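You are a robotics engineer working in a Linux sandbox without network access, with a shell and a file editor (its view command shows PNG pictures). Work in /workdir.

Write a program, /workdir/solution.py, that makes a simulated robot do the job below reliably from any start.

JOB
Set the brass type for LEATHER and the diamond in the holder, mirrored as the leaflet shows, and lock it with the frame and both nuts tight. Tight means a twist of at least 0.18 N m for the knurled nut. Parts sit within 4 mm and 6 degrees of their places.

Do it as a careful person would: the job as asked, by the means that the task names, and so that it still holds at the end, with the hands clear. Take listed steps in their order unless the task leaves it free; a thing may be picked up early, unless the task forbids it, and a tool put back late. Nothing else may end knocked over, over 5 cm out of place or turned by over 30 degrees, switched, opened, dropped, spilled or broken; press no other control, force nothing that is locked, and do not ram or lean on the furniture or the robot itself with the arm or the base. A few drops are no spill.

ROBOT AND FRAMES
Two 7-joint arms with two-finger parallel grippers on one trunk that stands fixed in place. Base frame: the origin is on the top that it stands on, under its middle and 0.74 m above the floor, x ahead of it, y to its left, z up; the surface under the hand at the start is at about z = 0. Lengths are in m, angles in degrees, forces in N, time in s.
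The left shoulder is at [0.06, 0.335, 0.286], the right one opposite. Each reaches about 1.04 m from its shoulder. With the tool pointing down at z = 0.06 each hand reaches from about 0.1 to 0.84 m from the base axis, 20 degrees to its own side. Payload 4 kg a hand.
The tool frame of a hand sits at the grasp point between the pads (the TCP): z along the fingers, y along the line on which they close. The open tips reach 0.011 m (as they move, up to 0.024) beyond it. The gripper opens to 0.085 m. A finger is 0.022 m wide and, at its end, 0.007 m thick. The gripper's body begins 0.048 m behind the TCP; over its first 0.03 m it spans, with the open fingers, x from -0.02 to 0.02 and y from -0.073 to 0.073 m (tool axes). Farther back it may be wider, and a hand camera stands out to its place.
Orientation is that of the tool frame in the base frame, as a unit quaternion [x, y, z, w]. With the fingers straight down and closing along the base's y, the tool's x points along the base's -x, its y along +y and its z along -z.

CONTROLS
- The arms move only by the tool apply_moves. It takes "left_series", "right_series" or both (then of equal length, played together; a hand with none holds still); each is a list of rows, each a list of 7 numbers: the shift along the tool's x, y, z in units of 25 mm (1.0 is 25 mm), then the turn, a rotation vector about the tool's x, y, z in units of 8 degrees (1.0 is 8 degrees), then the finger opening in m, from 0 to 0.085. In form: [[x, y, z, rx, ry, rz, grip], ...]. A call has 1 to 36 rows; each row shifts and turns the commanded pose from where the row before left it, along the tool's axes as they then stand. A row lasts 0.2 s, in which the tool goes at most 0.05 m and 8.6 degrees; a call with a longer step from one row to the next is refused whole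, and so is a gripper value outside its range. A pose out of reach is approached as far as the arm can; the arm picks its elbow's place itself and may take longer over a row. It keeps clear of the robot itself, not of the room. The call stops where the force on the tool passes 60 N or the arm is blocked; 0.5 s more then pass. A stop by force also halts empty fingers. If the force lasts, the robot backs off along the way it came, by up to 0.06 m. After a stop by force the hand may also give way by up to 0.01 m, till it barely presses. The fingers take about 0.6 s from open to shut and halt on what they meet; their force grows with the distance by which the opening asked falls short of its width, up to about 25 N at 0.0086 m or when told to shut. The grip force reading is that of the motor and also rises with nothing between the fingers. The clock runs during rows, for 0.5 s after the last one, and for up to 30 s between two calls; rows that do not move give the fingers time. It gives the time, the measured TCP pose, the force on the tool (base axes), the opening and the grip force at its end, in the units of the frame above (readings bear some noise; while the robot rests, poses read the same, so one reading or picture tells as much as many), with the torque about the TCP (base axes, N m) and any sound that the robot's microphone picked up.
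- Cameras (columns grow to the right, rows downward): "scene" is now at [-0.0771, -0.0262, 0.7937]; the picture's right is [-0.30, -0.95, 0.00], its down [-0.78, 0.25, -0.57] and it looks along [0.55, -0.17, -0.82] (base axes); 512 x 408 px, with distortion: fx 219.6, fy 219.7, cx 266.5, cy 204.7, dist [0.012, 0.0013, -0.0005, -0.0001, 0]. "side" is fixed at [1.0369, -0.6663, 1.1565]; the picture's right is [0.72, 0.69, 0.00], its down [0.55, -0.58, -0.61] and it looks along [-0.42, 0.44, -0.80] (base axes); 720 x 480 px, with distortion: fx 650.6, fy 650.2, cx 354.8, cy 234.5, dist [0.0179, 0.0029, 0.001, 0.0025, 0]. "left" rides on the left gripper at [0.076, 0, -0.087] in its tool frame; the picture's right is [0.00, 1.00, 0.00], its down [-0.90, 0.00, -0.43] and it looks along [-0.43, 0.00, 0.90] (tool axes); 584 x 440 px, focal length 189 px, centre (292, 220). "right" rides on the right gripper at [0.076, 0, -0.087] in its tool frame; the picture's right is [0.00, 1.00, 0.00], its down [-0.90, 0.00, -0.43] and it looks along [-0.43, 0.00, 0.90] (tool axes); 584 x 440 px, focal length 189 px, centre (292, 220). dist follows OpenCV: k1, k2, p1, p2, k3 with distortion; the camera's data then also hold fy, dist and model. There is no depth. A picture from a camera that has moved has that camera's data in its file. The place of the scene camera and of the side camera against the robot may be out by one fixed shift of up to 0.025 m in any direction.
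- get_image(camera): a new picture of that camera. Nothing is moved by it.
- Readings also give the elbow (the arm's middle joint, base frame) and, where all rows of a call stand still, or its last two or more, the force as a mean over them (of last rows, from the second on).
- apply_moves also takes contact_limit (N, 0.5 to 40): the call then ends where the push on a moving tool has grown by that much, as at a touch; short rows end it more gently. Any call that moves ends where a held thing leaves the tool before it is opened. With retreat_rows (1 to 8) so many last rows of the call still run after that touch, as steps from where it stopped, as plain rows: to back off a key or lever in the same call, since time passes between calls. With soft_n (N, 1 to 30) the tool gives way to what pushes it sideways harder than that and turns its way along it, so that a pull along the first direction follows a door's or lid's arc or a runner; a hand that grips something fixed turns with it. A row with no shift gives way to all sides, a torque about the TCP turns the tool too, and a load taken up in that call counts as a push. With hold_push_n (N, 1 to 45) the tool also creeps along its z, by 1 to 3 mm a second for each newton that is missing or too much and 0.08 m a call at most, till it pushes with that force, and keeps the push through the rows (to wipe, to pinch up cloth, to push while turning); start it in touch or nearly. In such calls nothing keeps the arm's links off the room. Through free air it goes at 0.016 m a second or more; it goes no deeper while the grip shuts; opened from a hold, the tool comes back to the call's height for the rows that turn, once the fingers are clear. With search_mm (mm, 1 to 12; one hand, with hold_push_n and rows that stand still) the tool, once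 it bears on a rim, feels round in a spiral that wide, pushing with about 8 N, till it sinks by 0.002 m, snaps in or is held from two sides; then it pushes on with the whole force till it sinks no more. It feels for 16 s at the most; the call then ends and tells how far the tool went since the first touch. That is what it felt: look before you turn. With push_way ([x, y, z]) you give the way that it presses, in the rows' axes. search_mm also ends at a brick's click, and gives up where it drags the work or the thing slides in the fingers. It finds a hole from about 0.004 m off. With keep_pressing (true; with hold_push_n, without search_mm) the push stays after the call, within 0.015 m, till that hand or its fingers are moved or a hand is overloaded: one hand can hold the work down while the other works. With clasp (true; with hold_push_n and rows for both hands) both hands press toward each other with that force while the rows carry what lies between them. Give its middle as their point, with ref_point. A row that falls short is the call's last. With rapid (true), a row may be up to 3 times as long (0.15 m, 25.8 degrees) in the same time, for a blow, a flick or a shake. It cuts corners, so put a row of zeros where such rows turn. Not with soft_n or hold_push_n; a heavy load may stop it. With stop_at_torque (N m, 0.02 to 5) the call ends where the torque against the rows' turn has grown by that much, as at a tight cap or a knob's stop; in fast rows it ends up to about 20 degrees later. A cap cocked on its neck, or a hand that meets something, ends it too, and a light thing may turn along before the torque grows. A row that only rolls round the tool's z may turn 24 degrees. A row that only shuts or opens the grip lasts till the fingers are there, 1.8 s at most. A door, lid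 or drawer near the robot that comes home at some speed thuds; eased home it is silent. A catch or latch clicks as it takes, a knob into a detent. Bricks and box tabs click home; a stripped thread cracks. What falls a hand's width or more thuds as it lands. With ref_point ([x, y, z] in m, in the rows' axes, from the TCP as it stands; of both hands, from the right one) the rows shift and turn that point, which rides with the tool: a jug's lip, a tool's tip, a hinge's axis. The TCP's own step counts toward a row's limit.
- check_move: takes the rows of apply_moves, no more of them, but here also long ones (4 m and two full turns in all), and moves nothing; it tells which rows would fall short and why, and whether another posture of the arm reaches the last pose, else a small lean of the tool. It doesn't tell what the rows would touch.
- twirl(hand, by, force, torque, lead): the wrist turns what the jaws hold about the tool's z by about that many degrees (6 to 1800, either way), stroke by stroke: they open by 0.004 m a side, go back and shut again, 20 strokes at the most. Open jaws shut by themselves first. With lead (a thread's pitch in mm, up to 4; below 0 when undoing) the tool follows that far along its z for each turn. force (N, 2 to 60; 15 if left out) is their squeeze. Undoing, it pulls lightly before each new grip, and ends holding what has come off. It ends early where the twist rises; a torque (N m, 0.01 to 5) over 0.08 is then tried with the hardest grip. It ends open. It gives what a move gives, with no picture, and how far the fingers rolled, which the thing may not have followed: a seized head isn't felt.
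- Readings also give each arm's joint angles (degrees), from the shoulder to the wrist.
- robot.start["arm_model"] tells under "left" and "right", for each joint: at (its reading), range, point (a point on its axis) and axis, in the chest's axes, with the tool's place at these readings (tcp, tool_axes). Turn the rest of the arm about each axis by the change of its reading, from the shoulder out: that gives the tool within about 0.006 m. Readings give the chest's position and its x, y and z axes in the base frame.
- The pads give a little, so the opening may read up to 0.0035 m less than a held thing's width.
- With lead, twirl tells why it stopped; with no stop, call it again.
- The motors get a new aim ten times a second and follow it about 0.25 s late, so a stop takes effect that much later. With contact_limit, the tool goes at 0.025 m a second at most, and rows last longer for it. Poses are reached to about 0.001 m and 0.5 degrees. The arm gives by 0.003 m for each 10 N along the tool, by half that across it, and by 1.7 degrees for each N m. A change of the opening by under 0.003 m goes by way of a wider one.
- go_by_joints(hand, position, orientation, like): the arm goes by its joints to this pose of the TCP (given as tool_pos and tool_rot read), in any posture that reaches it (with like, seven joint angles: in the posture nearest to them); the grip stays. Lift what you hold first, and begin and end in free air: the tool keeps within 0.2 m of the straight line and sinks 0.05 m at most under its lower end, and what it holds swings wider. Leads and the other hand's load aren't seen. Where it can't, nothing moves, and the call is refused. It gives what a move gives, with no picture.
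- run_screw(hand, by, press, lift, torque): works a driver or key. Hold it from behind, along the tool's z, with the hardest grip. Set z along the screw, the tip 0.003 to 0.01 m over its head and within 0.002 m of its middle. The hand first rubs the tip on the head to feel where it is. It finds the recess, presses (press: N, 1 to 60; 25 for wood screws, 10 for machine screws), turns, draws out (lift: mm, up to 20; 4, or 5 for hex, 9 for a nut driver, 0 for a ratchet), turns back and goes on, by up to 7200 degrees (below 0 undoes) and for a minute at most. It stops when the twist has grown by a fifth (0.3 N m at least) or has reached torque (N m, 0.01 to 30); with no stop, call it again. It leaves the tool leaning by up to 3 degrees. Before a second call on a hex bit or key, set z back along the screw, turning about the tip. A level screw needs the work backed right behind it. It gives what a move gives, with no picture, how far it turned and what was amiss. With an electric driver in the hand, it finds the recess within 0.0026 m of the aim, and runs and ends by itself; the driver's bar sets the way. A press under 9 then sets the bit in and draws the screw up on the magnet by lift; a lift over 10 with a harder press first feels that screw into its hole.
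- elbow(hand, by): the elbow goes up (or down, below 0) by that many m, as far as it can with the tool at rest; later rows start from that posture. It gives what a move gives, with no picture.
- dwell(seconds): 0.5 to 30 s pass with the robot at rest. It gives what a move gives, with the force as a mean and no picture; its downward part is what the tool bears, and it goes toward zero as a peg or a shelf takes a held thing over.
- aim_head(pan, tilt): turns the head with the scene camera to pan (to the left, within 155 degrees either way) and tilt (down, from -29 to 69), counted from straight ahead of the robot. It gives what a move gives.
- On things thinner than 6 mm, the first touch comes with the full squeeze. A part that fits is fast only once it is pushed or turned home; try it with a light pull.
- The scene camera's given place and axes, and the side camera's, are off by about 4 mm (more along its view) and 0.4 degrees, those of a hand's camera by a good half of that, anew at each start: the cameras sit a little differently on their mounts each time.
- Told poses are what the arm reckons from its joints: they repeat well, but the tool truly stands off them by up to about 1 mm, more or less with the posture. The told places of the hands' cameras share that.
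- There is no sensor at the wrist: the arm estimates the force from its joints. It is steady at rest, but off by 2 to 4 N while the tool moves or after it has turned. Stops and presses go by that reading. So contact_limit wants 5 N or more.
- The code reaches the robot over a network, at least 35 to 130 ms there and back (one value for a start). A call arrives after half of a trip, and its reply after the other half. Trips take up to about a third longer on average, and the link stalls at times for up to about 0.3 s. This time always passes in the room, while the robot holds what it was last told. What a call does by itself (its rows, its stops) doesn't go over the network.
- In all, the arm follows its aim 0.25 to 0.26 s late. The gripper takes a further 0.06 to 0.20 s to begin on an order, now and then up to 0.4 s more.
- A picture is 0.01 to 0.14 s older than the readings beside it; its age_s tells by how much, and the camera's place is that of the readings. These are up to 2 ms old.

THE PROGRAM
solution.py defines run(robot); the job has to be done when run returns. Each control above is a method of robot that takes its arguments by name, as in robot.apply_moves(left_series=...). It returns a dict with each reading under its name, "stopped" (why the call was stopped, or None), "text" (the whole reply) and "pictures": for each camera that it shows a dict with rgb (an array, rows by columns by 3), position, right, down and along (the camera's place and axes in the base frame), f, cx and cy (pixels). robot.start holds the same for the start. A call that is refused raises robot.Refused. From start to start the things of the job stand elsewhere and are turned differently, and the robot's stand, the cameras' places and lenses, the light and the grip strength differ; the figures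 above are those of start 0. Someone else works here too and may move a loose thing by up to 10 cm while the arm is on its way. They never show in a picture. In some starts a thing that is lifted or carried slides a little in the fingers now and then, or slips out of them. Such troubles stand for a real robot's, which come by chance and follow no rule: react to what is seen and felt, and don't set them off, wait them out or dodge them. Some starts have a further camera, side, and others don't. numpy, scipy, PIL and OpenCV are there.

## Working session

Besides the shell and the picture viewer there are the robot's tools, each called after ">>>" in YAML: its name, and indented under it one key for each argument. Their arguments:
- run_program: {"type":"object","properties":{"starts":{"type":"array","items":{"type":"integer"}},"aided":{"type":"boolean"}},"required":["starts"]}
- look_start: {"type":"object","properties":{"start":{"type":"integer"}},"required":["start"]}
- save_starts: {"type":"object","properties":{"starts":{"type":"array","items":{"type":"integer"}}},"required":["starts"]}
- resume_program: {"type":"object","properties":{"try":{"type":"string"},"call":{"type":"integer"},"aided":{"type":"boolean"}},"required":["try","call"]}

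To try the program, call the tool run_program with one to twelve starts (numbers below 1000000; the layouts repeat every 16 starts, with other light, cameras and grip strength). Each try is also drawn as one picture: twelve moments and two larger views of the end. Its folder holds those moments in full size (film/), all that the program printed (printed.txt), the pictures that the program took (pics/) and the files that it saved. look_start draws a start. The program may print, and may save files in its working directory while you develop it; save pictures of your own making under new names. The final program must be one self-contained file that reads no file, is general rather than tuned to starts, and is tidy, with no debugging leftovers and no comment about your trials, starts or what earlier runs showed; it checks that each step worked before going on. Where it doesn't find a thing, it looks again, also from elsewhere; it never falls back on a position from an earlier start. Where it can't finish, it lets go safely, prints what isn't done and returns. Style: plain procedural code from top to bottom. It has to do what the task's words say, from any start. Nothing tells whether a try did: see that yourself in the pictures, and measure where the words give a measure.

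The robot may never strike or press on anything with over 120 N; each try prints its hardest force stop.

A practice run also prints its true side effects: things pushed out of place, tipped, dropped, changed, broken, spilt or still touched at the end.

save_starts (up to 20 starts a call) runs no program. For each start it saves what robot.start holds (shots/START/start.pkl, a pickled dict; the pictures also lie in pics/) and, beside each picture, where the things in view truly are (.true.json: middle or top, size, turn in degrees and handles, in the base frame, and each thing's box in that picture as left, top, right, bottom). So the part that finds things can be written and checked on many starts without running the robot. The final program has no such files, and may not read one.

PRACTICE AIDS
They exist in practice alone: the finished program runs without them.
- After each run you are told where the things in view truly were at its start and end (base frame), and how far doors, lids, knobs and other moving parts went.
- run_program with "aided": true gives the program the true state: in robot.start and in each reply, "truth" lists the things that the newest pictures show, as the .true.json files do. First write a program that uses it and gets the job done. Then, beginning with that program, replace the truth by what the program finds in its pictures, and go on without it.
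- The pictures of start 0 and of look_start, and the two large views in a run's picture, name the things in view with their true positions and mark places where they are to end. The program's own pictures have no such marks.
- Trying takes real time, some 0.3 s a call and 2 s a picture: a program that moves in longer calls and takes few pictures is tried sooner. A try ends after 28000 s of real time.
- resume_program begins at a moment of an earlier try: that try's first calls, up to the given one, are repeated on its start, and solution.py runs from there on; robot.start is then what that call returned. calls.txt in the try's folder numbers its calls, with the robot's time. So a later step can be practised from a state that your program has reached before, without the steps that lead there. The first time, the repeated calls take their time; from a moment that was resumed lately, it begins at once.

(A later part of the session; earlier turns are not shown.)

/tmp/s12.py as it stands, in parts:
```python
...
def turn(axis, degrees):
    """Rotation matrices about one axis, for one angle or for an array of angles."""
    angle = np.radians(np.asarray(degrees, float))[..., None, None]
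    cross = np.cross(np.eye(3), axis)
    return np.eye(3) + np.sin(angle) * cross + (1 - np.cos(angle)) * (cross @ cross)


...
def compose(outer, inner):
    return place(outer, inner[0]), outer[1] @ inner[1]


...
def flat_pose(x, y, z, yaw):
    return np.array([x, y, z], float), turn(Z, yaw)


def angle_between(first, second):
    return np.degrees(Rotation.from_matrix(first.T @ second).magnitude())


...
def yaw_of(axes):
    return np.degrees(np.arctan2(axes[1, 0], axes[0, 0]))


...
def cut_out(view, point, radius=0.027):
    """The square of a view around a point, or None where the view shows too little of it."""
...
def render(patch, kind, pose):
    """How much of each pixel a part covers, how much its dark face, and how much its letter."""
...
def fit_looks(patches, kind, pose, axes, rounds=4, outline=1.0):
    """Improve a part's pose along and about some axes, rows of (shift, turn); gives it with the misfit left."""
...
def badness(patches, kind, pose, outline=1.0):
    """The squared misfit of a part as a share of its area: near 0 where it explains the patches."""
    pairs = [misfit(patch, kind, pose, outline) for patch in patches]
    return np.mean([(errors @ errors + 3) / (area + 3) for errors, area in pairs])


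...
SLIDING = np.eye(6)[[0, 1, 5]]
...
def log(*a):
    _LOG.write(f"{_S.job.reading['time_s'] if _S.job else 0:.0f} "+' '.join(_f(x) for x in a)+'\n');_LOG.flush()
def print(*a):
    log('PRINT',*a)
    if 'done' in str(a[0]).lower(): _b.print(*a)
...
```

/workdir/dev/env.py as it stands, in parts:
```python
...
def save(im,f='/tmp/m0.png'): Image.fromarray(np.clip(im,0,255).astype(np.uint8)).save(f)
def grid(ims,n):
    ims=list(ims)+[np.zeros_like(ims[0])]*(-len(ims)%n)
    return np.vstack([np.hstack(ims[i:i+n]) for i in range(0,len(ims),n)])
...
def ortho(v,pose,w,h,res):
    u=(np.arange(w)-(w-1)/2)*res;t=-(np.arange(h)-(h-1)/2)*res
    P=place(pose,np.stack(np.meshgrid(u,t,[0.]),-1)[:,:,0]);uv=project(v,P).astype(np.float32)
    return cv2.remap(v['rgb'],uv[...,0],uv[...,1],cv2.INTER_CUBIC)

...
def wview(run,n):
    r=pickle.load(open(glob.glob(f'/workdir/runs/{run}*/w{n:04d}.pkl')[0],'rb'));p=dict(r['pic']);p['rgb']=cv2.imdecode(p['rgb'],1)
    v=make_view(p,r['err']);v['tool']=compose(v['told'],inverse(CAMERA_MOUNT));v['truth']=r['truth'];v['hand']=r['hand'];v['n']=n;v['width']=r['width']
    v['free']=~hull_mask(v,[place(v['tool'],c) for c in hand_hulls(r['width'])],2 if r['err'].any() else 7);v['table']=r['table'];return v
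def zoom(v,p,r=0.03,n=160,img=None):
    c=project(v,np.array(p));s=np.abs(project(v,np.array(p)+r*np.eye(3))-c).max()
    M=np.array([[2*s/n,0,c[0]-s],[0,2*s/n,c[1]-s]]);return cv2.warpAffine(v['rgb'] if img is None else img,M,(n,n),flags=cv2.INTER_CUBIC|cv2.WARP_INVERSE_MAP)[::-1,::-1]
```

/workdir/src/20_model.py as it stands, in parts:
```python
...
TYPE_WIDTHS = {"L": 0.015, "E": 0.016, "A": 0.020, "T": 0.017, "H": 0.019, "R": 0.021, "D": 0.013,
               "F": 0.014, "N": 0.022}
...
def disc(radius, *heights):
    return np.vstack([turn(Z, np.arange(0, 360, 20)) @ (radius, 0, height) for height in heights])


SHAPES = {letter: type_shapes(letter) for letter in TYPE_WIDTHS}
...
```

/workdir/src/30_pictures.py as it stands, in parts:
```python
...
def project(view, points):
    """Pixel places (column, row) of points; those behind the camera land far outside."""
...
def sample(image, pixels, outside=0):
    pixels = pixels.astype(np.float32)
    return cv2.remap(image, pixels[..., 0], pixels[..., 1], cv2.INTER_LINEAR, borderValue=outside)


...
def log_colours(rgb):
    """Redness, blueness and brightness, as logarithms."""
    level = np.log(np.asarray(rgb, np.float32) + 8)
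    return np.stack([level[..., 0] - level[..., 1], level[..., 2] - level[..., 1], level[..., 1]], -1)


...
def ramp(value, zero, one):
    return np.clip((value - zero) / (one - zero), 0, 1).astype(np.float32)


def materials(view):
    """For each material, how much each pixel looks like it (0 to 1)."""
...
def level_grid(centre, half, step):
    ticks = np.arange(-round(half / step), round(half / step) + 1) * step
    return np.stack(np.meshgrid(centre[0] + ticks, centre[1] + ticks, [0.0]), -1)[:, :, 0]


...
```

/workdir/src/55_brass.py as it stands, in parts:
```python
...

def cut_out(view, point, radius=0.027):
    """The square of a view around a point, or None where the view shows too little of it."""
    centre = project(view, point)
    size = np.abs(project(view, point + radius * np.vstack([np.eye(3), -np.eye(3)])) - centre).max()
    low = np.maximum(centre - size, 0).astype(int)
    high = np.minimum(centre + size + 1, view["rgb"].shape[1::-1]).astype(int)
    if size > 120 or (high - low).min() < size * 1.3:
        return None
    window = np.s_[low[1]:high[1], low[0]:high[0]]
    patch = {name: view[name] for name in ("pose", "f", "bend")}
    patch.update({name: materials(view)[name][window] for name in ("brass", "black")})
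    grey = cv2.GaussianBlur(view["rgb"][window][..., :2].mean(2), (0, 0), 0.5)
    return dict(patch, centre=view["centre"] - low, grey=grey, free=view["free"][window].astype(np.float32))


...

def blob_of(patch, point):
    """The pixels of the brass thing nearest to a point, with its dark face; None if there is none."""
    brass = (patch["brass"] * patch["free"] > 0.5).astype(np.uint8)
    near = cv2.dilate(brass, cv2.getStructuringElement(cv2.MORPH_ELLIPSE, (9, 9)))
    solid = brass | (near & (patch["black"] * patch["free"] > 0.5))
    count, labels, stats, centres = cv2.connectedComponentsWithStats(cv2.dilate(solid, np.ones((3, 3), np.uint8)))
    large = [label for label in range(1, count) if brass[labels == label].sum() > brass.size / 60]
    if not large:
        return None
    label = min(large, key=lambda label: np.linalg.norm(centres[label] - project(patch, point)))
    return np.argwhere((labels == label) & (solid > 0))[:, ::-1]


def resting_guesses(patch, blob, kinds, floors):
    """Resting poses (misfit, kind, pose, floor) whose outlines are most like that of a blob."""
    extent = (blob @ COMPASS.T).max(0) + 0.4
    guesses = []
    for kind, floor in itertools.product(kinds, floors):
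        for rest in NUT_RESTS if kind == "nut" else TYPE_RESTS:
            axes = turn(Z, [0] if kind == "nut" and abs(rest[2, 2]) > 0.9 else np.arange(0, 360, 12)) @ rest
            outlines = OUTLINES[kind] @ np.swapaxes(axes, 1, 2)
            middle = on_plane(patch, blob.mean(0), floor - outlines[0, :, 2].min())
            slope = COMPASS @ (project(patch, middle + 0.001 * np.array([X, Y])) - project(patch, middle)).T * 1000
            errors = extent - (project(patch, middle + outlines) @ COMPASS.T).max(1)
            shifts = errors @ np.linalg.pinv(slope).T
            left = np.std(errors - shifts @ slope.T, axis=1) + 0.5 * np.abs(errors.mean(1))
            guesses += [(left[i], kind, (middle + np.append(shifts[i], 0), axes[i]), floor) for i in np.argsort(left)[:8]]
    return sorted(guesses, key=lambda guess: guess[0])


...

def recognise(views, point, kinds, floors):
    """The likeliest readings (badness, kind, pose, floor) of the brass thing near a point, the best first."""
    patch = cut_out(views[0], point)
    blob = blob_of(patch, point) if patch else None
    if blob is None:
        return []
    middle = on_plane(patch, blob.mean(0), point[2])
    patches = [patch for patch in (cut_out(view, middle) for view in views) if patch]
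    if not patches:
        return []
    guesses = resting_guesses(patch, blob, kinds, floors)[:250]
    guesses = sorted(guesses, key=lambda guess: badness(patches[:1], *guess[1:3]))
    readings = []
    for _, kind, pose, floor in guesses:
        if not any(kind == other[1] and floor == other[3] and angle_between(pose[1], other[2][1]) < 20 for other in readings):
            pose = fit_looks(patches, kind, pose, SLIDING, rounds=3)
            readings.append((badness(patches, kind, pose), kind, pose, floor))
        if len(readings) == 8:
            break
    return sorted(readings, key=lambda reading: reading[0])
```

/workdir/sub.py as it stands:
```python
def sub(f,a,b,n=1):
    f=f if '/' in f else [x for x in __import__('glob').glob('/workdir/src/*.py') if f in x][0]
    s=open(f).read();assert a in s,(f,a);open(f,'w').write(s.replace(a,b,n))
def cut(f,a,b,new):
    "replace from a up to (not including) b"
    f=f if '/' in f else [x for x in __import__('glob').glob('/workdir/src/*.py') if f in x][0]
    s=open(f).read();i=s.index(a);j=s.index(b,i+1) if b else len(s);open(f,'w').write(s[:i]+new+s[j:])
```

>>> run_program:
  starts: [17,20,21,23,25,27,22,26]
  aided: true

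```text
start 17: the program ran to its end; ended at 161 s after 96 calls; force stops 0; side effects: none; picture: runs/016_start17/film.png
truly, at the start (base frame, m): letter l type middle [0.303, -0.009, 0.021], turned 22.0 degrees; letter e type middle [0.126, -0.105, 0.021], turned -82.0 degrees; letter a type middle [0.551, 0.053, 0.012], turned 99.0 degrees; letter t type middle [0.12, 0.102, 0.012], turned -89.0 degrees; letter h type middle [0.347, -0.106, 0.012], turned -73.0 degrees; letter e type middle [0.52, -0.188, 0.012], turned 54.0 degrees; letter r type middle [0.551, -0.133, 0.012], turned 77.0 degrees; diamond type middle [0.421, 0.07, 0.012], turned 121.0 degrees; locking frame middle [0.735, 0.045, 0.024], turned 82.0 degrees; knurled nut middle [0.786, -0.02, 0.021], turned -151.0 degrees; knurled nut middle [0.949, -0.108, 0.012], turned 107.0 degrees; leaflet middle [0.48, 0.316, 0.133], turned -2.0 degrees; type board middle [0.203, -0.05, 0.005], turned 1.0 degrees; letter n type middle [0.177, -0.112, 0.021], turned -1.0 degrees; frame rest middle [0.774, 0.04, 0.011], turned -8.0 degrees
truly, at the end (base frame, m): letter l type middle [0.303, -0.009, 0.021], turned 22.0 degrees; letter e type middle [0.126, -0.105, 0.021], turned -82.0 degrees; letter a type middle [0.551, 0.053, 0.012], turned 99.0 degrees; letter t type middle [0.12, 0.102, 0.012], turned -89.0 degrees; letter h type middle [0.347, -0.106, 0.012], turned -73.0 degrees; letter e type middle [0.52, -0.188, 0.012], turned 54.0 degrees; letter r type middle [0.551, -0.133, 0.012], turned 77.0 degrees; diamond type middle [0.421, 0.07, 0.012], turned 121.0 degrees; locking frame middle [0.735, 0.045, 0.024], turned 82.0 degrees; knurled nut middle [0.786,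 -0.02, 0.021], turned -151.0 degrees; knurled nut middle [0.949, -0.108, 0.012], turned 107.0 degrees; frame rest middle [0.774, 0.04, 0.011], turned -8.0 degrees

start 20: the program ran to its end; ended at 150 s after 89 calls; force stops 0; side effects: none; picture: runs/016_start20/film.png
truly, at the start (base frame, m): letter l type middle [0.281, -0.131, 0.008], turned 63.0 degrees; letter e type middle [0.194, -0.171, 0.012], turned -127.0 degrees; letter a type middle [0.55, 0.034, 0.012], turned -147.0 degrees; letter t type middle [0.134, 0.046, 0.021], turned 114.0 degrees; letter h type middle [0.455, 0.096, 0.012], turned -77.0 degrees; letter e type middle [0.504, 0.101, 0.012], turned 23.0 degrees; letter r type middle [0.215, -0.236, 0.012], turned -59.0 degrees; diamond type middle [0.243, 0.19, 0.012], turned 78.0 degrees; locking frame middle [0.797, 0.028, 0.024], turned 57.0 degrees; knurled nut middle [0.518, -0.231, 0.012], turned 14.0 degrees; knurled nut middle [0.797, -0.113, 0.021], turned -18.0 degrees; leaflet middle [0.568, 0.307, 0.133], turned -4.0 degrees; type board middle [0.2, -0.012, 0.005], turned 0.0 degrees; letter n type middle [0.174, -0.074, 0.021], turned -2.0 degrees; letter f type middle [0.122, -0.012, 0.021], turned 5.0 degrees
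truly, at the end (base frame, m): letter l type middle [0.281, -0.131, 0.008], turned 63.0 degrees; letter e type middle [0.194, -0.171, 0.012], turned -127.0 degrees; letter a type middle [0.55, 0.034, 0.012], turned -147.0 degrees; letter t type middle [0.134, 0.046, 0.021], turned 114.0 degrees; letter h type middle [0.455, 0.096, 0.012], turned -77.0 degrees; letter e type middle [0.504, 0.101, 0.012], turned 23.0 degrees; letter r type middle [0.215, -0.236, 0.012], turned -59.0 degrees; diamond type middle [0.243, 0.19, 0.012], turned 78.0 degrees; locking frame middle [0.797, 0.028, 0.024], turned 57.0 degrees; knurled nut middle [0.518, -0.231, 0.012], turned 14.0 degrees; knurled nut middle [0.797, -0.113, 0.021], turned -18.0 degrees; frame rest middle [0.831, 0.006, 0.011], turned -33.0 degrees

start 21: the program ran to its end; ended at 184 s after 111 calls; force stops 0; side effects: none; picture: runs/016_start21/film.png
truly, at the start (base frame, m): letter l type middle [0.339, -0.004, 0.008], turned 130.0 degrees; letter e type middle [0.581, -0.159, 0.012], turned -20.0 degrees; letter a type middle [0.1, 0.052, 0.021], turned 150.0 degrees; letter t type middle [0.467, 0.057, 0.012], turned -138.0 degrees; letter h type middle [0.381, 0.063, 0.012], turned -147.0 degrees; letter e type middle [0.159, -0.222, 0.012], turned -117.0 degrees; letter r type middle [0.086, -0.131, 0.012], turned -156.0 degrees; diamond type middle [0.044, -0.088, 0.012], turned 177.0 degrees; locking frame middle [0.744, -0.093, 0.024], turned 99.0 degrees; knurled nut middle [0.591, -0.212, 0.012], turned -88.0 degrees; knurled nut middle [0.868, 0.082, 0.012], turned -102.0 degrees; leaflet middle [0.492, 0.325, 0.133], turned 0.0 degrees; letter n type middle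 [0.174, -0.074, 0.021], turned -2.0 degrees
truly, at the end (base frame, m): letter l type middle [0.339, -0.004, 0.008], turned 130.0 degrees; letter e type middle [0.581, -0.159, 0.012], turned -20.0 degrees; letter a type middle [0.1, 0.052, 0.021], turned 150.0 degrees; letter t type middle [0.467, 0.057, 0.012], turned -138.0 degrees; letter h type middle [0.381, 0.063, 0.012], turned -147.0 degrees; letter e type middle [0.159, -0.222, 0.012], turned -117.0 degrees; letter r type middle [0.086, -0.131, 0.012], turned -156.0 degrees; diamond type middle [0.044, -0.088, 0.012], turned 177.0 degrees; locking frame middle [0.744, -0.093, 0.024], turned 99.0 degrees; knurled nut middle [0.591, -0.212, 0.012], turned -88.0 degrees; knurled nut middle [0.868, 0.082, 0.012], turned -102.0 degrees; frame rest middle [0.783, -0.086, 0.011], turned 9.0 degrees

start 23: the program ran to its end; ended at 174 s after 98 calls; force stops 0; side effects: none; picture: runs/016_start23/film.png
truly, at the start (base frame, m): letter l type middle [0.237, -0.189, 0.012], turned -169.0 degrees; letter e type middle [0.474, 0.063, 0.012], turned 69.0 degrees; letter a type middle [0.146, 0.123, 0.01], turned -122.0 degrees; letter t type middle [0.5, -0.138, 0.012], turned -80.0 degrees; letter h type middle [0.387, -0.256, 0.012], turned 35.0 degrees; letter e type middle [0.197, 0.034, 0.021], turned -92.0 degrees; letter r type middle [0.316, 0.235, 0.012], turned -40.0 degrees; diamond type middle [0.402, 0.045, 0.012], turned -84.0 degrees; locking frame middle [0.805, -0.077, 0.024], turned 75.0 degrees; knurled nut middle [0.644, 0.099, 0.012], turned -107.0 degrees; knurled nut middle [0.614, -0.142, 0.012], turned -113.0 degrees; leaflet middle [0.577, 0.273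, 0.133], turned 1.0 degrees; type board middle [0.206, 0.004, 0.005], turned -4.0 degrees; letter n type middle [0.175, -0.057, 0.021], turned -6.0 degrees; letter f type middle [0.128, 0.009, 0.021], turned 1.0 degrees
truly, at the end (base frame, m): letter l type middle [0.237, -0.189, 0.012], turned -169.0 degrees; letter e type middle [0.474, 0.063, 0.012], turned 69.0 degrees; letter a type middle [0.146, 0.123, 0.01], turned -122.0 degrees; letter t type middle [0.5, -0.138, 0.012], turned -80.0 degrees; letter h type middle [0.387, -0.256, 0.012], turned 35.0 degrees; letter e type middle [0.197, 0.034, 0.021], turned -92.0 degrees; letter r type middle [0.316, 0.235, 0.012], turned -40.0 degrees; diamond type middle [0.402, 0.045, 0.012], turned -84.0 degrees; locking frame middle [0.805, -0.077, 0.024], turned 75.0 degrees; knurled nut middle [0.644, 0.099, 0.012], turned -107.0 degrees; knurled nut middle [0.614, -0.142, 0.012], turned -113.0 degrees; leaflet middle [0.577, 0.273, 0.133], turned 1.0 degrees; frame rest middle [0.844, -0.087, 0.011], turned -15.0 degrees; type board middle [0.206, 0.004, 0.005], turned -4.0 degrees; letter n type middle [0.175, -0.057, 0.021], turned -6.0 degrees; letter f type middle [0.128, 0.009, 0.021], turned 1.0 degrees

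start 25: the program ran to its end; ended at 165 s after 99 calls; force stops 0; side effects: none; picture: runs/016_start25/film.png
truly, at the start (base frame, m): letter l type middle [0.328, -0.073, 0.008], turned 45.0 degrees; letter e type middle [0.435, 0.052, 0.012], turned -101.0 degrees; letter a type middle [0.193, 0.125, 0.012], turned 55.0 degrees; letter t type middle [0.363, 0.087, 0.012], turned -35.0 degrees; letter h type middle [0.098, -0.132, 0.021], turned 133.0 degrees; letter e type middle [0.381, -0.128, 0.012], turned -125.0 degrees; letter r type middle [0.479, -0.158, 0.012], turned 89.0 degrees; diamond type middle [0.476, 0.104, 0.012], turned 84.0 degrees; locking frame middle [0.805, -0.057, 0.024], turned 80.0 degrees; knurled nut middle [0.696, -0.053, 0.012], turned 95.0 degrees; knurled nut middle [0.886, -0.243, 0.012], turned -39.0 degrees; leaflet middle [0.479, 0.255, 0.133], turned 2.0 degrees; type board middle [0.196, -0.05, 0.005], turned -1.0 degrees; letter n type middle [0.168, -0.111, 0.021], turned -3.0 degrees
truly, at the end (base frame, m): letter l type middle [0.328, -0.073, 0.008], turned 45.0 degrees; letter e type middle [0.435, 0.052, 0.012], turned -101.0 degrees; letter a type middle [0.193, 0.125, 0.012], turned 55.0 degrees; letter t type middle [0.363, 0.087, 0.012], turned -35.0 degrees; letter h type middle [0.098, -0.132, 0.021], turned 133.0 degrees; letter e type middle [0.381, -0.128, 0.012], turned -125.0 degrees; letter r type middle [0.479, -0.158, 0.012], turned 89.0 degrees; diamond type middle [0.476, 0.104, 0.012], turned 84.0 degrees; locking frame middle [0.805, -0.057, 0.024], turned 80.0 degrees; knurled nut middle [0.696, -0.053, 0.012], turned 95.0 degrees; knurled nut middle [0.886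, -0.243, 0.012], turned -39.0 degrees; frame rest middle [0.845, -0.064, 0.011], turned -10.0 degrees

start 27: the program ran to its end; ended at 180 s after 110 calls; force stops 0; side effects: none; picture: runs/016_start27/film.png
truly, at the start (base frame, m): letter l type middle [0.583, 0.035, 0.012], turned 88.0 degrees; letter e type middle [0.598, 0.137, 0.012], turned -148.0 degrees; letter a type middle [0.101, 0.11, 0.01], turned -74.0 degrees; letter t type middle [0.356, -0.112, 0.012], turned -81.0 degrees; letter h type middle [0.08, -0.237, 0.012], turned -146.0 degrees; letter e type middle [0.488, 0.132, 0.012], turned 155.0 degrees; letter r type middle [0.266, 0.208, 0.012], turned 24.0 degrees; diamond type middle [0.275, -0.124, 0.006], turned -68.0 degrees; locking frame middle [0.807, -0.006, 0.024], turned 74.0 degrees; knurled nut middle [0.665, 0.136, 0.012], turned -103.0 degrees; knurled nut middle [0.908, -0.061, 0.021], turned -146.0 degrees; leaflet middle [0.57, 0.316, 0.133], turned 3.0 degrees; type board middle [0.194, -0.007, 0.005], turned 1.0 degrees; letter n type middle [0.169, -0.07, 0.021], turned -1.0 degrees; letter f type middle [0.116, -0.009, 0.021], turned 6.0 degrees
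truly, at the end (base frame, m): letter l type middle [0.583, 0.035, 0.012], turned 88.0 degrees; letter e type middle [0.598, 0.137, 0.012], turned -148.0 degrees; letter a type middle [0.101, 0.11, 0.01], turned -74.0 degrees; letter t type middle [0.356, -0.112, 0.012], turned -81.0 degrees; letter h type middle [0.08, -0.237, 0.012], turned -146.0 degrees; letter e type middle [0.488, 0.132, 0.012], turned 155.0 degrees; letter r type middle [0.266, 0.208, 0.012], turned 24.0 degrees; diamond type middle [0.275, -0.124, 0.006], turned -68.0 degrees; locking frame middle [0.807, -0.006, 0.024], turned 74.0 degrees; knurled nut middle [0.665, 0.136, 0.012], turned -103.0 degrees; knurled nut middle [0.908, -0.061, 0.021], turned -146.0 degrees; frame rest middle [0.845, -0.016, 0.011], turned -16.0 degrees; leaflet middle [0.57, 0.316, 0.133], turned 3.0 degrees

start 22: the program ran to its end; ended at 168 s after 93 calls; force stops 0; side effects: none; picture: runs/016_start22/film.png
truly, at the start (base frame, m): letter l type middle [0.406, -0.005, 0.012], turned 63.0 degrees; letter e type middle [0.285, -0.256, 0.012], turned 135.0 degrees; letter a type middle [0.297, 0.08, 0.021], turned -132.0 degrees; letter t type middle [-0.041, -0.116, 0.012], turned -23.0 degrees; letter h type middle [0.426, -0.115, 0.012], turned -21.0 degrees; letter e type middle [0.328, -0.327, 0.012], turned 169.0 degrees; letter r type middle [0.495, -0.118, 0.012], turned -28.0 degrees; diamond type middle [0.191, -0.151, 0.012], turned 9.0 degrees; locking frame middle [0.558, -0.512, 0.024], turned 48.0 degrees; knurled nut middle [0.566, -0.304, 0.012], turned 137.0 degrees; knurled nut middle [0.54, -0.176, 0.012], turned -73.0 degrees; frame rest middle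 [0.587, -0.539, 0.011], turned -42.0 degrees; leaflet middle [0.673, -0.068, 0.133], turned -50.0 degrees; type board middle [0.217, 0.038, 0.005], turned -39.0 degrees
truly, at the end (base frame, m): letter l type middle [0.406, -0.005, 0.012], turned 63.0 degrees; letter e type middle [0.285, -0.256, 0.012], turned 135.0 degrees; letter a type middle [0.297, 0.08, 0.021], turned -132.0 degrees; letter t type middle [-0.041, -0.116, 0.012], turned -23.0 degrees; letter h type middle [0.426, -0.115, 0.012], turned -21.0 degrees; letter e type middle [0.328, -0.327, 0.012], turned 169.0 degrees; letter r type middle [0.495, -0.118, 0.012], turned -28.0 degrees; diamond type middle [0.191, -0.151, 0.012], turned 9.0 degrees; locking frame middle [0.558, -0.512, 0.024], turned 48.0 degrees; knurled nut middle [0.566, -0.304, 0.012], turned 137.0 degrees; knurled nut middle [0.54, -0.176, 0.012], turned -73.0 degrees; letter n type middle [0.158, 0.006, 0.021], turned -41.0 degrees; letter f type middle [0.156, 0.087, 0.021], turned -34.0 degrees; type board middle [0.217, 0.038, 0.005], turned -39.0 degrees

start 26: the program ran to its end; ended at 189 s after 103 calls; force stops 0; side effects: none; picture: runs/016_start26/film.png
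truly, at the start (base frame, m): letter l type middle [0.449, 0.161, 0.012], turned -102.0 degrees; letter e type middle [0.745, 0.453, 0.021], turned -67.0 degrees; letter a type middle [0.51, 0.498, 0.012], turned 3.0 degrees; letter t type middle [0.595, 0.238, 0.012], turned 106.0 degrees; letter h type middle [0.533, 0.206, 0.012], turned -87.0 degrees; letter e type middle [0.47, 0.631, 0.012], turned -52.0 degrees; letter r type middle [0.382, 0.431, 0.012], turned 23.0 degrees; diamond type middle [0.305, 0.319, 0.012], turned 43.0 degrees; locking frame middle [0.263, 0.036, 0.024], turned -39.0 degrees; knurled nut middle [0.083, -0.076, 0.012], turned -169.0 degrees; knurled nut middle [0.111, 0.127, 0.012], turned 19.0 degrees; frame rest middle [0.238, 0.005, 0.011], turned -129.0 degrees; leaflet middle [0.686, 0.11, 0.133], turned -141.0 degrees; letter n type middle [0.63, 0.49, 0.021], turned -133.0 degrees
truly, at the end (base frame, m): letter l type middle [0.449, 0.161, 0.012], turned -102.0 degrees; letter e type middle [0.745, 0.453, 0.021], turned -67.0 degrees; letter a type middle [0.51, 0.498, 0.012], turned 3.0 degrees; letter t type middle [0.595, 0.238, 0.012], turned 106.0 degrees; letter h type middle [0.533, 0.206, 0.012], turned -87.0 degrees; letter e type middle [0.47, 0.631, 0.012], turned -52.0 degrees; letter r type middle [0.382, 0.431, 0.012], turned 23.0 degrees; diamond type middle [0.305, 0.319, 0.012], turned 43.0 degrees; locking frame middle [0.263, 0.036, 0.024], turned -39.0 degrees; knurled nut middle [0.083, -0.076, 0.012], turned -169.0 degrees; knurled nut middle [0.111, 0.127, 0.012], turned 19.0 degrees; letter n type middle [0.63, 0.49, 0.021], turned -133.0 degrees; type board middle [0.66, 0.429, 0.005], turned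 -131.0 degrees; letter f type middle [0.711, 0.488, 0.021], turned -126.0 degrees; leaflet middle [0.686, 0.11, 0.133], turned -141.0 degrees; frame rest middle [0.238, 0.005, 0.011], turned -129.0 degrees
```

```bash
cd /workdir; grep -hE "fit_camera|find_frame|end|STOP|FAIL|NO VIEW|REFUSED|SOUND" runs/016_*/log.txt | tr -d "(),'" | cut -c1-150
```

```text
37 fit_camera 4 [1.3 -8.3 0 0 0 -0.1] [1.53 -0.665 0.183 -0.127 -0.179 0.103] 0.978 cpu 2.16
60 fit_camera 4 [-1.6 -0.5 0 0 0 0] [-2.64 0.93 2.39 0.136 0.0978 0.203] 0.98 cpu 2.14
94 find_frame 41 [734 47.3 23.5] 82.4 0.111 frame off [0.7 -2.3 0.5] 82 0 cpu 1
161 end A D E E E F F L N R T frame nut cpu 13.1
37 fit_camera 4 [-0.3 -5.5 0 0 0 0] [0.14 -0.196 -2.93 0.0798 -0.0277 -0.0612] 1.01 cpu 2.13
60 fit_camera 4 [-0.3 -1.3 0 0 0 -0] [0.797 0.351 -0.193 -0.102 -0.0811 0.00709] 0.995 cpu 2.01
93 find_frame 41 [796 27.2 23.5] 57.2 0.118 frame off [0.5 0.8 0.5] 57 0 cpu 0.964
150 end A D D E F H N R T frame nut nut cpu 12.3
38 fit_camera 4 [-1.2 5.2 0 0 0 0.1] [-0.246 1.88 -0.552 0.0694 0.143 -0.195] 0.992 cpu 1.78
61 fit_camera 4 [-0.8 0.7 0 0 0 -0] [0.475 1.85 -1.49 0.0898 0.2 -0.094] 1 cpu 1.78
93 find_frame 41 [744 -92.8 23.5] 99.3 0.0593 frame off [0.3 -0.2 0.5] 99 0 cpu 0.907
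184 end A D E F H L N R T T frame nut nut cpu 12.5
36 fit_camera 4 [3.1 2.2 0 0 0 -0] [-0.0571 0.896 -2.25 -0.0499 0.0627 -0.0232] 0.997 cpu 1.97
60 fit_camera 4 [0.5 -1.5 0 0 0 0.3] [1.02 0.834 -0.565 0.101 0.0699 0.0359] 0.987 cpu 1.79
103 find_frame 41 [556 -512 23.5] 48 0.108 frame off [1.7 -0.4 0.5] 48 0 cpu 0.995
150 NO VIEW [643 -34 16]
168 end A D E E F H L N R T frame nut nut cpu 12.8
37 fit_camera 4 [1.4 -1.3 0 0 0 0.1] [-0.659 1.68 -4.01 0.105 -0.00902 0.121] 1 cpu 1.92
61 fit_camera 4 [-1.1 0.3 0 0 0 -0.1] [0.738 1.61 2.84 -0.231 -0.0998 0.1] 0.995 cpu 1.8
93 find_frame 41 [805 -75 23.5] 75.1 0.13 frame off [-0.3 -2 0.5] 75 0 cpu 0.98
173 end D E E E F L N R T frame nut nut cpu 12.6
37 fit_camera 4 [0 0.3 0 0 0 0.1] [-3.03 -1.24 1.91 0.128 -0.0973 -0.287] 0.984 cpu 2.13
60 fit_camera 4 [0.5 1.9 0 0 0 0.1] [-1.18 -0.567 0.769 0.0248 0.215 -0.121] 0.969 cpu 1.89
93 find_frame 41 [805 -57.5 23.5] 80.5 0.133 frame off [-0.3 0.5 0.5] 80 0 cpu 1.02
165 end D D E E F H L N R T frame nut nut cpu 13.1
37 fit_camera 3 [-0.6 4.5 0 0 0 0.2] [0.307 1.49 0.187 0.117 0.0899 -0.0543] 1.01 cpu 1.51
70 fit_camera 4 [0 -1.2 0 0 0 -0.2] [-0.163 1.95 -4.44 0.00391 -0.0519 -0.12] 1 cpu 1.82
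117 find_frame 37 [262 36.3 23.5] 141 0.0519 frame off [1.4 -0.3 0.5] -39 0 cpu 0.864
189 end A D E E F H L N R T frame nut nut cpu 12.4
36 fit_camera 4 [-6 -4.7 0 0 0 0.1] [0.244 1.39 -5.47 0.0599 0.156 0.0173] 0.924 cpu 2.02
60 fit_camera 4 [-1.2 -1 0 0 0 -0.1] [-0.74 -0.491 -3.79 0.0721 -0.488 -0.191] 0.99 cpu 1.91
92 find_frame 40 [806 -5.6 23.5] 74.3 0.25 frame off [1.3 -0.4 0.5] 74 0 cpu 0.935
180 end E F frame nut nut cpu 11
```

```bash
cd /workdir; cat > dev/rec.py <<'E'
import re
def cases(runs):
    out=[]
    for f in sorted(sum([glob.glob(f'/workdir/runs/{r}*/log.txt') for r in runs],[])):
        run=f.split('/')[-2]
        for l in open(f):
            m=re.match(r'\d+ recognise \((\d+) (\d+)\) \[(\S+) (\S+) (\S+)\]',l)
            if m:
                V=[wview(run,int(m[1])),wview(run,int(m[2]))];p=np.array([float(m[i]) for i in (3,4,5)])/1000
                T=[t for v in V for t in v['truth'] if 'centre' in t and kind_of(t['name']) in SHAPES and np.linalg.norm(t['centre'][:2]-p[:2])<0.025]
                out.append((run,V,p,T[0] if T else None))
    return out
def kind_of(n):
    return n.split()[1].upper() if n.startswith('letter') else {'diamond type':'D','knurled nut':'nut','locking frame':'frame'}.get(n,n)
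E
for s in 17 20 27; do grep -hE "recognise|survey" runs/016_start$s/log.txt | tr -d "(),'" | cut -d' ' -f3- | sed 's/cpu.*//' | cut -c1-170; done
```

```text
22 25 27 29 31 33 35 37 [116 -98] [123 -44] [110 103] [338 -108] [175 -115] [303 -9] [516 -186] [545 -133] [693 -18] [548 50] [420 66] [790 -14] [950 -106]
43 45 [693 -18.3 16]  frame off [41.6 63.3 8] 82 0 
47 49 [790 -14.1 16] nut 0.051 0.009 10 1 nut 0.126 0.009 -177 0.4 nut 0.133 0 1 1 nut off [0.6 -2.3 0.5] -151 0 
51 53 [548 49.7 16] A 0.054 0 98 1 A 0.183 0.009 98 1 D 0.218 0 -82 1 A off [-0.1 -2.3 -0] 99 0 
55 57 [420 65.6 16] D 0.106 0 120 1 D 0.106 0 -60 1 D 0.107 0 -59 1 D off [0.7 -2.3 -0] 121 0 
59 61 [303 -9 16] L 0.058 0.009 21 1 L 0.154 0 20 1 F 0.2 0.009 16 1 L off [0.1 -2.1 0] 22 0 
63 65 [338 -108 16] F 0.211 0 112 1 L 0.284 0 124 1 T 0.314 0 140 1 H off [0.7 -3.1 -0] -73 0 
67 69 [175 -115 16] N 0.038 0.009 -2 1 N 0.038 0.009 178 1 N 0.183 0 0 1 N off [-0.8 -0.9 0] -1 0 
73 75 [123 -44.5 16] F 0.035 0.009 6 1 E 0.146 0.009 7 1 F 0.172 0 6 1 F off [0.1 0.4 0] 6 0 
77 79 [116 -98.4 16] E 0.052 0.009 -82 1 T 0.165 0.009 -82 1 T 0.169 0.009 99 1 E off [-0.4 0.6 0] -82 0 
82 84 [110 103 16] T 0.079 0 -90 1 T 0.196 0.009 -89 1 T 0.23 0 91 1 T off [0.2 -1.7 -0] -89 0 
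86 88 [545 -133 16] R 0.087 0 76 1 H 0.19 0 -102 1 H 0.19 0 78 1 R off [0.3 -2.1 -0] 77 0 
90 92 [516 -186 16] E 0.082 0 53 1 F 0.151 0 53 1 L 0.162 0 51 1 E off [-0.7 -2.4 -0] 54 0 
94 96 [950 -106 16] E 0.069 0 -11 -1 E 0.069 0 169 -1 T 0.072 0 171 -1 nut off [-1.5 -2.1 1.2] 107 0 
22 25 27 29 31 33 35 37 [123 -14] [237 185] [131 44] [210 -236] [276 -132] [190 -172] [172 -79] [515 -229] [541 24] [500 93] [452 84] [802 -112]
43 45 [541 24.5 16] A 0.091 0 -146 1 D 0.179 0 -146 1 D 0.179 0 34 1 A off [0.2 0.8 -0] -147 0 
47 49 [500 92.8 16] D 0.25 0 168 1 D 0.25 0 -12 1 T 0.27 0.009 -168 1 E off [-2.1 2.2 -0] 23 0 
51 53 [452 84.3 16] H 0.096 0 102 1 H 0.096 0 -78 1 H 0.177 0.009 102 1 H off [0.3 0.1 -0] -77 0 
55 57 [237 185 16]  D off [6.3 4.6 -4] 78 0 
59 61 [131 44.4 16] T 0.28 0.009 -155 1 D 0.289 0.009 -160 1 D 0.289 0.009 20 1 T off [5.8 4.4 0] 114 0 
63 65 [123 -14.2 16] F 0.041 0.009 5 1 F 0.137 0 3 1 F 0.14 0 6 1 F off [0.3 0.8 0] 5 0 
67 69 [172 -79.2 16] N 0.026 0.009 -2 1 N 0.026 0.009 178 1 N 0.105 0 0 1 N off [0.3 0.7 0] -2 0 
71 73 [190 -172 16] E 0.083 0 -129 1 E 0.084 0 -125 1 F 0.138 0 -130 1 E off [0.6 1.5 -0] -127 0 
75 77 [276 -132 16] D 0.037 0 -117 0 D 0.037 0 63 0 F 0.042 0 63 0 L off [0.5 0.7 1.5] 63 90 
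79 81 [210 -236 16] R 0.084 0 -61 1 H 0.169 0 123 1 H 0.169 0 -57 1 R off [1.2 1.5 -0] -59 0 
83 85 [515 -229 16] nut 0.076 0.009 -10 -1 nut 0.079 0 11 1 nut 0.123 0 0 0 nut off [0.5 1.3 -8.5] 14 0 
87 89 [802 -112 16] nut 0.055 0.009 -2 1 nut 0.121 0 -11 1 nut 0.16 0.009 13 -1 nut off [0.9 -0.1 0.5] -18 0 
21 24 26 28 30 32 34 36 [257 203] [113 -0] [100 109] [343 -116] [268 -126] [74 -229] [166 -76] [576 30] [482 122] [796 64] [664 134] [599 128] [316 -36] [920 -56] [756 -6
42 44 [756 -62 16]  frame off [50.6 56 8] 74 0 
46 48 [576 29.7 16]  L off [6.9 5.3 -4] 88 0 
50 52 [599 128 16]  E off [-1.4 8.5 -4] -148 0 
54 56 [664 134 16] nut 0.049 0 6 1 nut 0.056 0.009 3 -1 N 0.114 0 132 -0.2 nut off [0.5 0.3 0.5] -103 0 
58 60 [482 122 16]  E off [5.9 9.9 -4] 155 0 
62 64 [314 33.7 16]  T off [41.7 -146 -4] -81 0 
66 68 [316 -35.8 16]  T off [40.5 -76.2 -4] -81 0 
70 72 [343 -116 16]  T off [13.3 3.6 -4] -81 0 
74 76 [268 -126 16]  D off [6.8 1.7 -10] -68 90 
78 80 [166 -76.2 16]  N off [3.3 6.2 5] -1 0 
84 86 [113 -0 16]  F off [2.7 -9 5] 6 0 
89 91 [99.5 109 16] E 0.161 0 -9 -0.2 E 0.161 0 171 -0.2 A 0.203 0 -177 1 A off [2.6 0.7 -1.4] -74 90 
93 95 [257 203 16]  R off [9 5.1 -4] 24 0 
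98 100 [73.8 -229 16] F 0.093 0 34 1 L 0.138 0 36 1 E 0.153 0 35 1 H off [-0.5 -0.5 -0] -146 0 
103 105 [796 63.9 16]  frame off [10.7 -69.9 8] 74 0 
108 110 [920 -56.2 16] nut 0.048 0.009 -2 1 nut 0.056 0 -5 1 nut 0.083 0.009 -4 -1 nut off [1.7 -0.8 0.5] -146 0 
```

```bash
cd /workdir; ./py dev/rec.py - <<'E'
C=cases(['016_start17','016_start20','016_start27']);ims=[]
for run,V,p,t in C:
    v=V[0];b=np.dstack([materials(v)['brass']*255,materials(v)['black']*255,(~v['free'])*255.]).astype(np.float32)
    ims.append(np.vstack([zoom(v,p,n=110),zoom(v,p,n=110,img=b)]))
save(grid(ims,13))
E
```

```text
cat: dev/rec.py: No such file or directory
Traceback (most recent call last):
  File "/workdir/dev/_t.py", line 2, in <module>
    C=cases(['016_start17','016_start20','016_start27']);ims=[]
      ^^^^^
NameError: name 'cases' is not defined
```

View /tmp/m0.png

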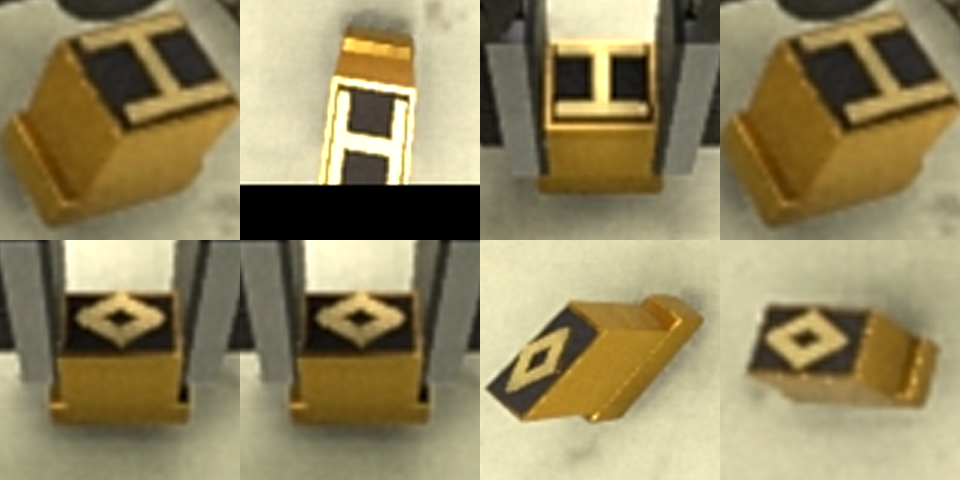

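```bash
cd /workdir; cat dev/rec.py >> dev/env.py; rm dev/rec.py; ./py <<'E'
C=cases(['016_start17','016_start20','016_start27']);ims=[]
for run,V,p,t in C:
    if t is None: continue
    v=V[0];b=np.dstack([materials(v)['brass']*255,materials(v)['black']*255,(~v['free'])*255.]).astype(np.float32);p=np.array(t['centre'])
    ims.append(np.vstack([zoom(v,p,0.022,n=110),zoom(v,p,0.022,n=110,img=b)]))
save(grid(ims,12));print(len(ims))
E
```

```text
36
```

View /tmp/m0.png

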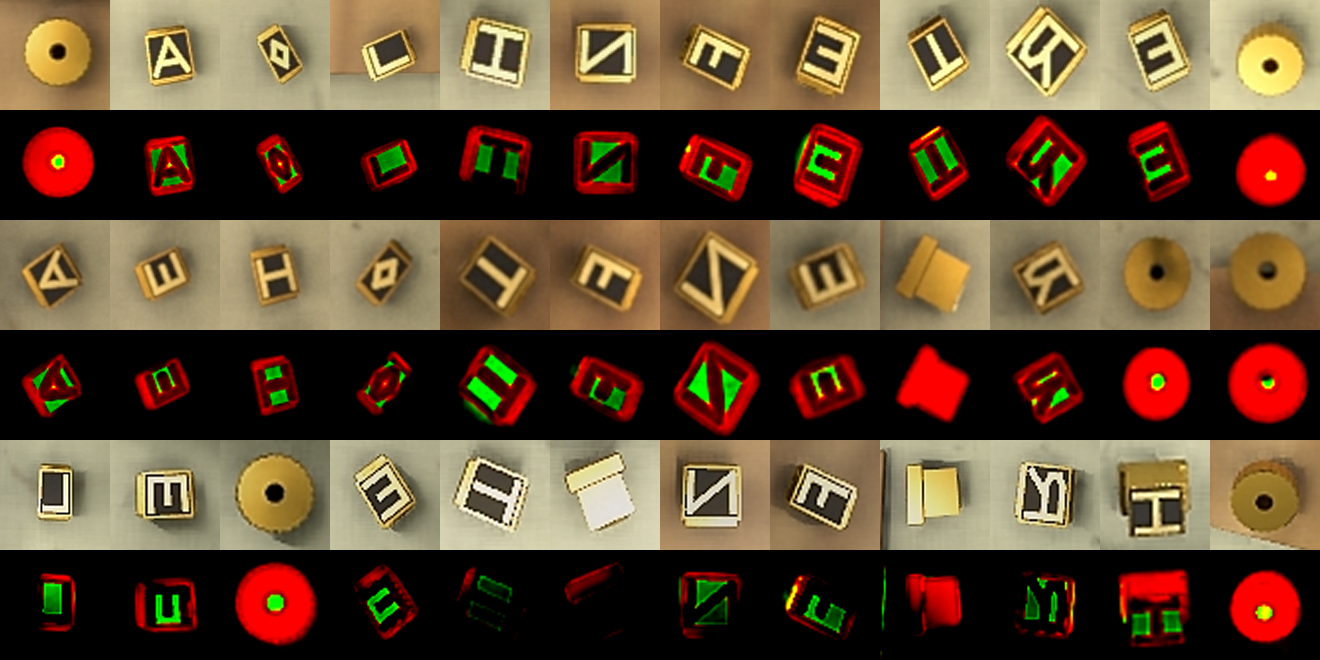

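```bash
cd /workdir; ./py <<'E'
C=cases(['016_start21','016_start23','016_start25','016_start27']);ims=[]
def fg(v,p):
    pa=cut_out(v,p)
    return pa
for run,V,p,t in C:
    if t is None or not(t['tilt']>5 or 'nut' in t['name'] or t['name'] in('letter t type',)): continue
    p=np.array(t['centre']);col=[]
    for v in V:
        m=materials(v);L=log_colours(cv2.GaussianBlur(v['rgb'],(0,0),0.7))[...,2]
        ring=project(v,p*[1,1,0]+disc(0.03,0.0));bg=np.percentile(sample(L,ring[None]),75)
        g=ramp(L-bg,0.06,0.2)
        b=np.dstack([m['brass']*255,g*255,m['wood']*255]).astype(np.float32)
        col+=[zoom(v,p,0.026,n=100),zoom(v,p,0.026,n=100,img=b)]
    ims.append(np.vstack(col))
save(grid(ims,9));print(len(ims))
E
```

```text
17
```

View /tmp/m0.png

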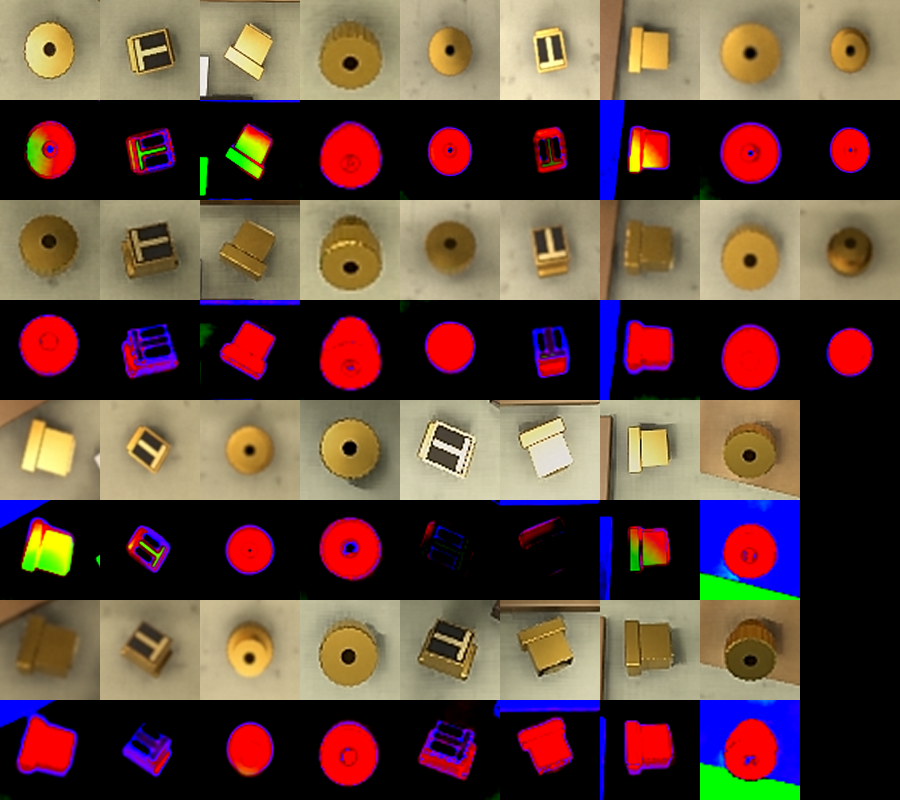

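```bash
cd /workdir; python3 - <<'E'
from sub import *
cut('55_','def blob_of','def resting_guesses','''def face_template(letter, yaw):
    """A type's letter and the mask of its face, as they lie on a level grid."""
    above = {"pose": (Z + 0.0115 * Z, turn(X, 180)), "f": 1 / FACE_STEP, "bend": 0, "centre": np.array([18, 18]),
             "grey": np.zeros((37, 37))}
    _, face, stroke = (layer[::-1] for layer in render(above, letter, flat_pose(0, 0, 0, yaw)))
    return stroke / np.maximum(face, 0.01), (face > 0.6).astype(np.float32)


FACE_STEP = 0.0008
FACES = {(letter, yaw): face_template(letter, yaw) for letter in TYPE_WIDTHS for yaw in range(0, 360, 10)}


def face_guesses(patches, point, floors):
    """Upright types (misfit, kind, pose, floor) whose faces are most like what shows near a point."""
    guesses = []
    for floor in floors:
        cells = level_grid(point, 0.028, FACE_STEP) + (floor + 0.0235) * Z
        top = sum(sample(np.log(patch["grey"] + 40), project(patch, cells), 5) for patch in patches)
        for (letter, yaw), (stroke, face) in FACES.items():
            score = np.nan_to_num(cv2.matchTemplate(top - top.mean(), stroke, cv2.TM_CCOEFF_NORMED, mask=face), posinf=0)
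            row, column = np.unravel_index(score.argmax(), score.shape)
            guesses.append((1 - score.max(), letter, flat_pose(*cells[row + 18, column + 18, :2], floor + 0.012, yaw), floor))
    return sorted(guesses, key=lambda guess: guess[0])


def blob_of(patch, point):
    """The pixels of the brass thing nearest to a point; None if there is none."""
    brass = (patch["brass"] * patch["free"] > 0.45).astype(np.uint8)
    count, labels, stats, centres = cv2.connectedComponentsWithStats(cv2.dilate(brass, np.ones((3, 3), np.uint8)))
    large = [label for label in range(1, count) if stats[label, cv2.CC_STAT_AREA] > brass.size / 40]
    if not large:
        return None
    label = min(large, key=lambda label: np.linalg.norm(centres[label] - project(patch, point)))
    return np.argwhere((labels == label) & (brass > 0))[:, ::-1]


''')
cut('55_','def recognise',None,'''def refined(patches, guesses, count, outline):
    """So many unlike guesses, each fitted to the patches: (badness, kind, pose, floor), the best first."""
    readings = []
    for _, kind, pose, floor in guesses:
        if not any(kind == other[1] and floor == other[3] and angle_between(pose[1], other[2][1]) < 20 for other in readings):
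            pose = fit_looks(patches, kind, pose, SLIDING, 3, outline)
            readings.append((badness(patches, kind, pose, outline), kind, pose, floor))
        if len(readings) == count:
            break
    return sorted(readings, key=lambda reading: reading[0])


def recognise(views, point, floors):
    """The likeliest readings (badness, kind, pose, floor) of the brass thing near a point, the best first."""
    patches = [patch for patch in (cut_out(view, point) for view in views) if patch]
    return refined(patches, face_guesses(patches, point, floors), 5, 0.0)
''')
sub('55_','def cut_out(view, point, radius=0.027)','def cut_out(view, point, radius=0.03)')
E
./py <<'E'
C=cases(['016']);R=[];t0=time.time()
for run,V,p,t in C:
    r=recognise(V,p,[0,.009]);k=kind_of(t['name']) if t else '-'
    up=t is not None and k!='nut' and t['tilt']<5
    ok=lambda x: up and x[1]==k and abs(x[2][0][2]-t['centre'][2])<.003 and abs((yaw_of(x[2][1])-t['yaw']+(90 if k in 'HDN' else 180))%(180 if k in 'HDN' else 360)-(90 if k in 'HDN' else 180))<6
    good=[x[0] for x in r if ok(x)];bad=[x for x in r if not ok(x)]
    R.append((run[-2:],k,up,good[0] if good else 9,bad[0][0],bad[0][1],r[0][2],V))
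print((time.time()-t0)/len(C))
for k in 'LEATHRDFN': print(k,' '.join(f'{x[3]*100:.0f}/{x[4]*100:.0f}{x[5]}' for x in R if x[1]==k and x[2]))
print('other',' '.join(f'{x[1]}{x[4]*100:.0f}' for x in R if not x[2]))
ims=[]
for k in 'LEATHRDFN':
    im=np.mean([(lambda a:(a-a[40:100,50:90].min())/np.ptp(a[40:100,50:90]))(ortho(v,compose(x[6],(Z*.0115,np.eye(3))),140,140,.0002).mean(2)) for x in R if x[1]==k and x[2] and x[3]<x[4] for v in x[7]],0)
    pa={"pose": (Z + 0.0115 * Z, turn(X, 180)), "f": 1/.0002, "bend": 0, "centre": np.array([69.5,69.5]),"grey": np.zeros((140,140))}
    c,f,l=render(pa,k,flat_pose(0,0,0,0));o=np.dstack([im*255]*3);o2=o.copy();o2[(l>.25)&(l<.75)]=(255,0,0);o2[(f>.25)&(f<.75)]=(0,255,0);ims.append(np.vstack([o,o2]))
save(grid(ims,9))
E
```

```text
1.062317792359773
L 2/6L 3/5L 3/5L 3/6L 4/5L
E 3/10L 3/13L 2/13E 2/9L 4/15E 3/9L 3/9L 3/10L 2/14L 3/14L 3/10L 3/9L 4/10L 4/9L 6/13L 5/13L
A 3/11A 2/8A 4/10L 4/8L 2/9L 4/12F
T 2/5T 2/5L 3/6T 2/3T 3/5T 2/3T 3/5T 4/5T
H 3/15L 2/12H 5/16T 3/13H 3/14L 2/11L 3/18H 6/10F
R 3/7F 3/6F 4/9F 4/8F 2/16L 3/7F 4/8F 6/10F
D 4/13L 3/14L 8/10L 5/13L 3/15L 3/16L 6/10L
F 3/12L 2/10L 4/9L 3/13L 2/12L 3/11F 4/11L 5/10L
N 3/8L 2/7L 4/14L 2/8L 2/12L 2/8L 3/9L 4/15L
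other -5 nut9 nut7 L9 nut12 nut14 -5 -6 -6 nut15 L11 -12 nut7 nut13 nut14 nut8 A13 -16 nut14 nut7 L12 -6 nut8 -5 -7 -6 nut9 nut10 -14 -9 nut11 -11 -20 D8 A12 -7 nut7
```

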